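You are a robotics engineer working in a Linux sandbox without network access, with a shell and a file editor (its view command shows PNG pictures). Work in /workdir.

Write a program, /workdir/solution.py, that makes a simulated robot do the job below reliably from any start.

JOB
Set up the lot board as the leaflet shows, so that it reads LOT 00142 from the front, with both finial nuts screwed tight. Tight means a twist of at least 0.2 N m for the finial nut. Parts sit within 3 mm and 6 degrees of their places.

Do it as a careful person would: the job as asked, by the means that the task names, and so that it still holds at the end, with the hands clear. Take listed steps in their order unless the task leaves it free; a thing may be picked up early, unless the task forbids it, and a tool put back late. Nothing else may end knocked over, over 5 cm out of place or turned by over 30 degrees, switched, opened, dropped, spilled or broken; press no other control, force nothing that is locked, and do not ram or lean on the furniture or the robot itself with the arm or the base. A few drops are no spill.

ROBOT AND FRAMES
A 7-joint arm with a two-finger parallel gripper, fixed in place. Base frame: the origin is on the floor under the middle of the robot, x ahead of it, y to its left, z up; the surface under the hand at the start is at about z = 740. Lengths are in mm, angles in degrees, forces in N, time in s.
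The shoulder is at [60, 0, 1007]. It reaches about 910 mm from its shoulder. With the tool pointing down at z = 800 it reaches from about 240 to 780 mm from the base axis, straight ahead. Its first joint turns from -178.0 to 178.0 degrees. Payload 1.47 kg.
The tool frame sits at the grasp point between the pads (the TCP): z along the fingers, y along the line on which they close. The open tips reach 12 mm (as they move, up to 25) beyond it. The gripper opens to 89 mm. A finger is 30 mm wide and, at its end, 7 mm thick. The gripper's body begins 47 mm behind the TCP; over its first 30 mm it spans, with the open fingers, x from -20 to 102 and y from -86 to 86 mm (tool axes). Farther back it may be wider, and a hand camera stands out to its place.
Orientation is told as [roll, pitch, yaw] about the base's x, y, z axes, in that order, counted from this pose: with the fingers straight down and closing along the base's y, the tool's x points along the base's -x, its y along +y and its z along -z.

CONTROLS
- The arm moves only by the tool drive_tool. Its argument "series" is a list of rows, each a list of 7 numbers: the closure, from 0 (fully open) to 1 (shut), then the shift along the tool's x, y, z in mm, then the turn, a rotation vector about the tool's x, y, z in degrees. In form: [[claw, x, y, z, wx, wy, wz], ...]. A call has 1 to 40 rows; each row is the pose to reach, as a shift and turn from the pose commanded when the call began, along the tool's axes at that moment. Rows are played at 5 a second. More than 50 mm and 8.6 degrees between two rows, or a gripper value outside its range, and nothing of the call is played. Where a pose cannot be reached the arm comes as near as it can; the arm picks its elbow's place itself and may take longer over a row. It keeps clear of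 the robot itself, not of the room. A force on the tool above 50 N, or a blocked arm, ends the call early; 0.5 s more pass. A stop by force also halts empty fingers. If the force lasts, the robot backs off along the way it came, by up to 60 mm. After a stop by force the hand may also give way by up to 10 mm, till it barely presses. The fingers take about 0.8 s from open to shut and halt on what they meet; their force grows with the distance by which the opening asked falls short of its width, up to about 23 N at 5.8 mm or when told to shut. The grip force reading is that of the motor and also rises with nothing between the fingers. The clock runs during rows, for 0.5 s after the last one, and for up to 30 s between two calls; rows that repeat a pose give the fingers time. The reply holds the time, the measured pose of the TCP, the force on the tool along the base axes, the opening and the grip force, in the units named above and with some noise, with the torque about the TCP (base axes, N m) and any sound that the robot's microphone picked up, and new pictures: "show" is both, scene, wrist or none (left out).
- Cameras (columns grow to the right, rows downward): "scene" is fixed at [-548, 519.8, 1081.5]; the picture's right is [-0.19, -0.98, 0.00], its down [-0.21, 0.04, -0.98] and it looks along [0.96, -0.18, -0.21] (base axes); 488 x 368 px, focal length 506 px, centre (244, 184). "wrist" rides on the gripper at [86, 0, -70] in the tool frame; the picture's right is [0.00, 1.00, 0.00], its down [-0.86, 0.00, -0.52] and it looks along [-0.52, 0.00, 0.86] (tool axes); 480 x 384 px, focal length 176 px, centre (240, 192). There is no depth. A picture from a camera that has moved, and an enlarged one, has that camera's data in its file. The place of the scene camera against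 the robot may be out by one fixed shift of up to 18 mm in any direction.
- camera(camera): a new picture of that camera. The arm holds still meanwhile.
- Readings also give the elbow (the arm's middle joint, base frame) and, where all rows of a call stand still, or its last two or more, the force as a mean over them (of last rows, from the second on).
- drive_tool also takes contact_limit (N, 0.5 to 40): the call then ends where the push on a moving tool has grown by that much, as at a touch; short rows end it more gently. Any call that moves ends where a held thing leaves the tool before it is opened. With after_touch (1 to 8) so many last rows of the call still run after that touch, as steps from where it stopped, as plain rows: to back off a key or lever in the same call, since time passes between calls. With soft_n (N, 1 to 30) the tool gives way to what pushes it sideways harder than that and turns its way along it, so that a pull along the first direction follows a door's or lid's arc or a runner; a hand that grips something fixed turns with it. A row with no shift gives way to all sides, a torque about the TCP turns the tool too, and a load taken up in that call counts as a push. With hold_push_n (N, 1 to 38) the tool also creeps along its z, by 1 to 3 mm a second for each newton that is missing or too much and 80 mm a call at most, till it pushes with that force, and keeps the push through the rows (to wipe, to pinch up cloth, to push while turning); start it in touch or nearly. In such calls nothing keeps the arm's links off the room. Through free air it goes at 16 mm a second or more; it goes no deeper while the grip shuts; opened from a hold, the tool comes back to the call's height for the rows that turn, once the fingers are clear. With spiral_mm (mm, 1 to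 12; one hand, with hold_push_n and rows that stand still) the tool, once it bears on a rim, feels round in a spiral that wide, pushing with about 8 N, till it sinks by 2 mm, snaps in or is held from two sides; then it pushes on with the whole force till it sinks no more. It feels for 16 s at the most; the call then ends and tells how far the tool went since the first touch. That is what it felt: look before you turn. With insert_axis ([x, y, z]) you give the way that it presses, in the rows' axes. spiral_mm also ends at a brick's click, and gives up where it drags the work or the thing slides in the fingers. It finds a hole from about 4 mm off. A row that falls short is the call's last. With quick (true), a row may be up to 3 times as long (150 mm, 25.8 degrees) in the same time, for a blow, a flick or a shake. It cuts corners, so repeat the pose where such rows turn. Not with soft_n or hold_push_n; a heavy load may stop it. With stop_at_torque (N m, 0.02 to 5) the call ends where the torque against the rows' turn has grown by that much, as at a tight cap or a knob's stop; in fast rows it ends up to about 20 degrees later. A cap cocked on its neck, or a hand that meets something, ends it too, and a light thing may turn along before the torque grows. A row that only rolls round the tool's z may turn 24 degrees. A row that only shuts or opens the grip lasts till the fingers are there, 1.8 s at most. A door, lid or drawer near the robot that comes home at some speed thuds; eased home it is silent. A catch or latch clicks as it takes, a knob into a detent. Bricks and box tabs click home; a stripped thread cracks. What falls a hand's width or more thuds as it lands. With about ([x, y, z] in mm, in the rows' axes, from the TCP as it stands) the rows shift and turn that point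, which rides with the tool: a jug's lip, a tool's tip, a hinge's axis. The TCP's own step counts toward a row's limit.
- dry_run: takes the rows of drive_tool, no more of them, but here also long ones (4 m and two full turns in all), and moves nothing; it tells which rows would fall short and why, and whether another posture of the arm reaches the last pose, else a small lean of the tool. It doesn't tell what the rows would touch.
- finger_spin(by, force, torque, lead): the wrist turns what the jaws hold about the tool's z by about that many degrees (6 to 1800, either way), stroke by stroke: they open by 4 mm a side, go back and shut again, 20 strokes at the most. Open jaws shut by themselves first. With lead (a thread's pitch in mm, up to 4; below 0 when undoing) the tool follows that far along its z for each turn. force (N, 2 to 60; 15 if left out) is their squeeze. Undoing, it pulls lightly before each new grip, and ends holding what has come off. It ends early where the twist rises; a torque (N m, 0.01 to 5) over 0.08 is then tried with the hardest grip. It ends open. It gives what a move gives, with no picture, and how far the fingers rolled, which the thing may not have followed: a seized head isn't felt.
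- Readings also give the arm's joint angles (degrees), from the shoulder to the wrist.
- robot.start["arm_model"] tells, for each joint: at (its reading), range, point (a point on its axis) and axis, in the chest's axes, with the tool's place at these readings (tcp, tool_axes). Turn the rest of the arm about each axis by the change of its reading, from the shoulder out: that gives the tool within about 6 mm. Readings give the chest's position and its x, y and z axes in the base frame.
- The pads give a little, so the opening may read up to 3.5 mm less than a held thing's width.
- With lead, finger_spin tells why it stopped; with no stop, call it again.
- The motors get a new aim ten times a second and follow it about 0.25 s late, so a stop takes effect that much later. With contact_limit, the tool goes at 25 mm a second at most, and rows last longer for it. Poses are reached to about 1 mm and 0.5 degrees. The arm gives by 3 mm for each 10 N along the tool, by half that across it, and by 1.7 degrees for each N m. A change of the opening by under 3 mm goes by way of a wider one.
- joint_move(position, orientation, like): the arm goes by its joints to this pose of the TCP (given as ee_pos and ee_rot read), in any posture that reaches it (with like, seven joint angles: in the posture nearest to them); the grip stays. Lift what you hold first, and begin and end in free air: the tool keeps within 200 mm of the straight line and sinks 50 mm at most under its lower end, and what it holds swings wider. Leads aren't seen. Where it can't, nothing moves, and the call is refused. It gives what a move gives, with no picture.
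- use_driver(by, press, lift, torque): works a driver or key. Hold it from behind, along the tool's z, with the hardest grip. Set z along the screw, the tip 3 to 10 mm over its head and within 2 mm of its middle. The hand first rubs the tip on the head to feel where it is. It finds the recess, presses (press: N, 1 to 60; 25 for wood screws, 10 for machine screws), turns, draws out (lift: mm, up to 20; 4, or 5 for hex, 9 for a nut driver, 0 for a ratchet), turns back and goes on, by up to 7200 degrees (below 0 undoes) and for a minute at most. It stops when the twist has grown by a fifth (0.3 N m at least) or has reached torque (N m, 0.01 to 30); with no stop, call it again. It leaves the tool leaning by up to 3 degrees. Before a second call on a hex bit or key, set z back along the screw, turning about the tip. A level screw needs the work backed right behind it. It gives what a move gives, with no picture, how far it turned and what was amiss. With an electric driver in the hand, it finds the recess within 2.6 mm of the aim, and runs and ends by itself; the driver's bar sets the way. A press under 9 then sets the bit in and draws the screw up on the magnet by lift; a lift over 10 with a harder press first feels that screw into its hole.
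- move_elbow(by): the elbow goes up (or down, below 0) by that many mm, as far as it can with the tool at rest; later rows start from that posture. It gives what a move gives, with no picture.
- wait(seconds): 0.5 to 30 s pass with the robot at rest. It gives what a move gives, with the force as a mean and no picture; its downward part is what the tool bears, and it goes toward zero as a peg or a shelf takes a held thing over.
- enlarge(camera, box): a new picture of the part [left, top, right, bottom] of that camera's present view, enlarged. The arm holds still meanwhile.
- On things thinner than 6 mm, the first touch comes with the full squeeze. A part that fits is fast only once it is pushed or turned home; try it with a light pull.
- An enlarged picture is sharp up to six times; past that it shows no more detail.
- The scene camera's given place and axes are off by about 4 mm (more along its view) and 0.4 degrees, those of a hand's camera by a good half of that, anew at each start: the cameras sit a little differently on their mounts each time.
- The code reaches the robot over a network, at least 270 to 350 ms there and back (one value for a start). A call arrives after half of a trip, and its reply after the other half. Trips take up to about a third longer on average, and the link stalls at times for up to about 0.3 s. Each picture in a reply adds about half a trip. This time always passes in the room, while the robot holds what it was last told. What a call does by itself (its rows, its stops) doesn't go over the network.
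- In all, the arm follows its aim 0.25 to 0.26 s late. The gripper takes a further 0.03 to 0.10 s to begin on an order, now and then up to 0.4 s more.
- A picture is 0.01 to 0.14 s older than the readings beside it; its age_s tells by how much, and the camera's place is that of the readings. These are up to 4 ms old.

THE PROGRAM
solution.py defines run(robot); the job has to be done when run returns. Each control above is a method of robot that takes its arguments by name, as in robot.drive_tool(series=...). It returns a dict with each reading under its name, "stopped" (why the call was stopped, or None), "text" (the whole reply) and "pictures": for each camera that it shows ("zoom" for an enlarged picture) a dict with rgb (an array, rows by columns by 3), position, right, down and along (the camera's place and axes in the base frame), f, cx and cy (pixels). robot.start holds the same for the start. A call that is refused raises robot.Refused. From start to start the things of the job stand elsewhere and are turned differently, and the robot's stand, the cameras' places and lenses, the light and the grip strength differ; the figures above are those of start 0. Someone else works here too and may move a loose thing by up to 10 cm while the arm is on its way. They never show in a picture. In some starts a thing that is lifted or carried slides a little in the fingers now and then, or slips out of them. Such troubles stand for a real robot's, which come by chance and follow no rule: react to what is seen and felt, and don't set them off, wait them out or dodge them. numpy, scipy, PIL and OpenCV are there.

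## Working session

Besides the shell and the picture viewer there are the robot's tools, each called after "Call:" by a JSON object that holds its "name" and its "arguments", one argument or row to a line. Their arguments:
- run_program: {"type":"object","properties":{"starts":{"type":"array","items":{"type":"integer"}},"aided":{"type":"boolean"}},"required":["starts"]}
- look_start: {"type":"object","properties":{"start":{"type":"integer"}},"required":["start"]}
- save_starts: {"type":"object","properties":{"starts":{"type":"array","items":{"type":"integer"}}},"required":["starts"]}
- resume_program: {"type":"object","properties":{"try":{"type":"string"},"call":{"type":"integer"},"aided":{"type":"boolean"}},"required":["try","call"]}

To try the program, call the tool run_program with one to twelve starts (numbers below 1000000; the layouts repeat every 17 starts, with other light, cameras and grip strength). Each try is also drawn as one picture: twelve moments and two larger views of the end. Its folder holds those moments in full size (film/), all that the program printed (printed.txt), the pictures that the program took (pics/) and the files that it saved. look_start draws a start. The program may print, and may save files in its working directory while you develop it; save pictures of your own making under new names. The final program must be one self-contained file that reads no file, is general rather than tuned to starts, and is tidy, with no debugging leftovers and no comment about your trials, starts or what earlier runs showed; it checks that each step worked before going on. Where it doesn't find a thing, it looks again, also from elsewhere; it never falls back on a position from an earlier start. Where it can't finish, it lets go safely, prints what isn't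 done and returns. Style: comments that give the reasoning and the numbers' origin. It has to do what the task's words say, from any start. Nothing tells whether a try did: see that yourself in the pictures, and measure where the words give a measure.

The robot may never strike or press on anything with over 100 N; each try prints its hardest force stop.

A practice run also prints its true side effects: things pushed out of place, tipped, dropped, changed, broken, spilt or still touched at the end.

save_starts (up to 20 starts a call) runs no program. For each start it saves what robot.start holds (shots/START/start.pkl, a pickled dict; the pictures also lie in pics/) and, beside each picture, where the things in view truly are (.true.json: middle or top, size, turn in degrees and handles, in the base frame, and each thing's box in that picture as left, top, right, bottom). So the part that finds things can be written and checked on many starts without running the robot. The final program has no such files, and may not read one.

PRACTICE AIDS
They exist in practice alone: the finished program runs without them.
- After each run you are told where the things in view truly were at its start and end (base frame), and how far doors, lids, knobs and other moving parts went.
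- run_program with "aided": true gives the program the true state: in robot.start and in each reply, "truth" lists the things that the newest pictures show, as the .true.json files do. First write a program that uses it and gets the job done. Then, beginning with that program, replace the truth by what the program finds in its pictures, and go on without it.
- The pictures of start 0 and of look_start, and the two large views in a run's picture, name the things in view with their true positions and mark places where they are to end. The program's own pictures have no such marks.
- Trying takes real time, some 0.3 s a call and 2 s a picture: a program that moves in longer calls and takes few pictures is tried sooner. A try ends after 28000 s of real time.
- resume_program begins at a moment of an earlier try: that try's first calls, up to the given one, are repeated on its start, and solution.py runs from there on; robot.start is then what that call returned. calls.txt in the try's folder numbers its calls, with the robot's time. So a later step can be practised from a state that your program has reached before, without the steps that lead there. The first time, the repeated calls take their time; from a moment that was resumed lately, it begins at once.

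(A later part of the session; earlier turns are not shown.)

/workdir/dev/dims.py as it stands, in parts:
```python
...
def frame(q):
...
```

View /workdir/tmp/a.png

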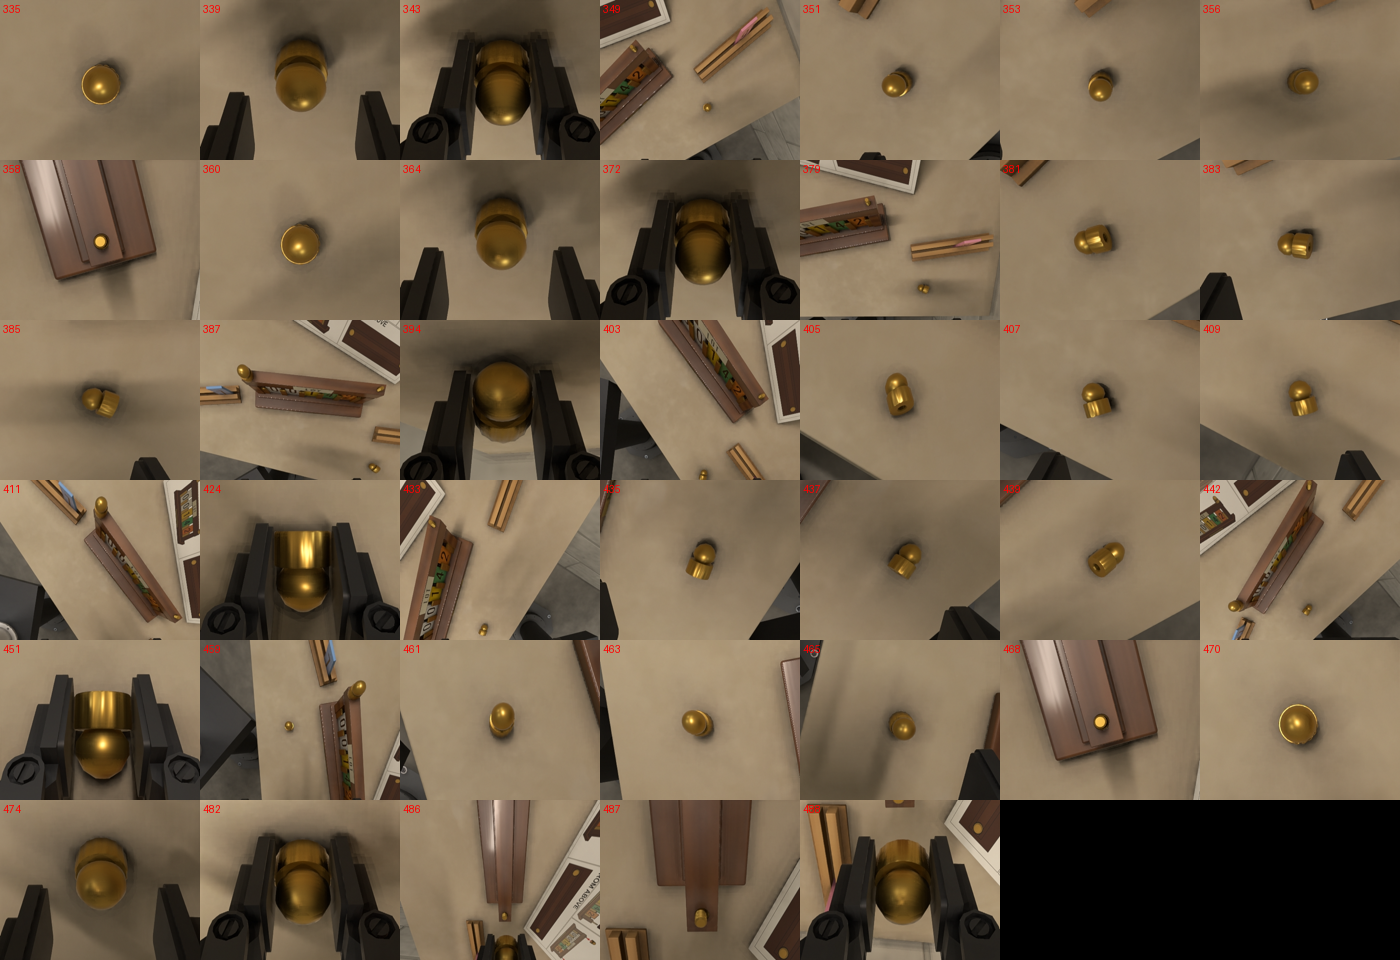

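View /workdir/tmp/b.png

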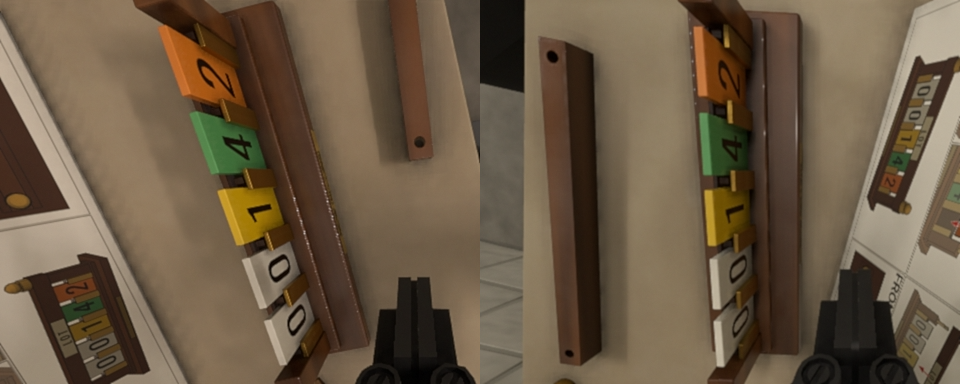

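```bash
cd /workdir; python3 - <<'E'
import numpy as np
# start: frame(x,y,yaw), tiles {slot:(x,y,yaw)}, bar(x,y,yaw), nuts ; heights were all 800 / 852 / 883
D={176:((426,-126,-93),{1:(429,-75,-93),2:(426,-125,-93),3:(423,-176,-93),4:(421,-226,-93)},(427,-126,-93),[(434,16),(419,-268)]),
177:((333,440,-58),{0:(281,525,-58),1:(308,482,-58),2:(333,440,-58),3:(359,398,-58),4:(386,355,-58)},(334,439,-58),[(259,561),(408,319)]),
178:((506,-123,-89),{0:(505,-23,-89),1:(505,-74,-89),2:(506,-123,-89),3:(507,-173,-89),4:(507,-223,-89)},(506,-124,-89),[(504,19),(508,-265)]),
179:((457,414,-41),{0:(381,479,-41),1:(419,447,-41),2:(456,415,-41),3:(495,381,-41),4:(533,349,-41)},(457,415,-41),[(349,507),(565,322)]),
180:((345,434,-61),{0:(297,521,-61),1:(321,478,-61),2:(345,434,-61),3:(369,390,-61),4:(393,346,-61)},(345,435,-61),[(277,559),(413,310)]),
181:((368,461,-51),{0:(305,539,-51),1:(336,500,-51),2:(368,461,-51),3:(399,422,-51),4:(431,383,-51)},(369,461,-51),[(279,572),(457,351)]),
182:((406,354,-42),{0:(332,420,-42),1:(369,387,-42),2:(406,354,-42),3:(444,320,-42),4:(480,287,-42)},(407,354,-42),[(300,448),(512,259)]),
183:((444,278,147),{0:(529,223,147),1:(487,250,147),2:(444,277,147),3:(402,304,147)},(445,278,147),[(563,201),(325,354)]),
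184:((408,433,-52),{0:(346,511,-52),1:(377,472,-52),2:(407,433,-52),3:(438,393,-52),4:(468,354,-52)},(407,433,-52),[(320,545),(495,321)]),
185:((440,326,-36),{0:(359,384,-36),1:(400,354,-36),2:(440,326,-36),3:(481,296,-36),4:(521,267,-36)},(441,326,-36),[(325,409),(555,242)]),
186:((355,468,132),{0:(422,395,132),1:(388,431,132),2:(355,468,132),3:(322,505,133),4:(288,542,132)},(355,469,132),[(450,363),(259,573)]),
187:((366,341,-50),{0:(302,418,-50),1:(334,380,-50),2:(365,342,-51),3:(397,302,-50),4:(429,265,-50)},(366,341,-50),[(275,451),(456,232)])}
for s,(f,t,b,n) in D.items():
    u=np.array([np.cos(np.radians(f[2])),np.sin(np.radians(f[2]))]); c=np.array(f[:2])
    P=[(50*(k-2),v[:2]) for k,v in t.items()]+[(0,b[:2]),(-142,n[0]),(142,n[1])]
    print(s, round(max(np.linalg.norm(c+x*u-p) for x,p in P),1),'mm', max(abs(v[2]-f[2]) for v in [*t.values(),b]),'deg')
E
cmp solution.py dev/final_v2.py && cmp solution.py runs/064_start187/solution.py && echo "solution.py is the tested file"; grep -nE "open\(|note\(|truth|pickle|imwrite" solution.py
```

```text
176 1.1 mm 0 deg
177 1.5 mm 0 deg
178 1.0 mm 0 deg
179 1.4 mm 0 deg
180 1.2 mm 0 deg
181 1.0 mm 0 deg
182 1.1 mm 0 deg
183 1.3 mm 0 deg
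184 1.6 mm 0 deg
185 1.5 mm 0 deg
186 1.3 mm 1 deg
187 1.4 mm 1 deg
solution.py is the tested file
```

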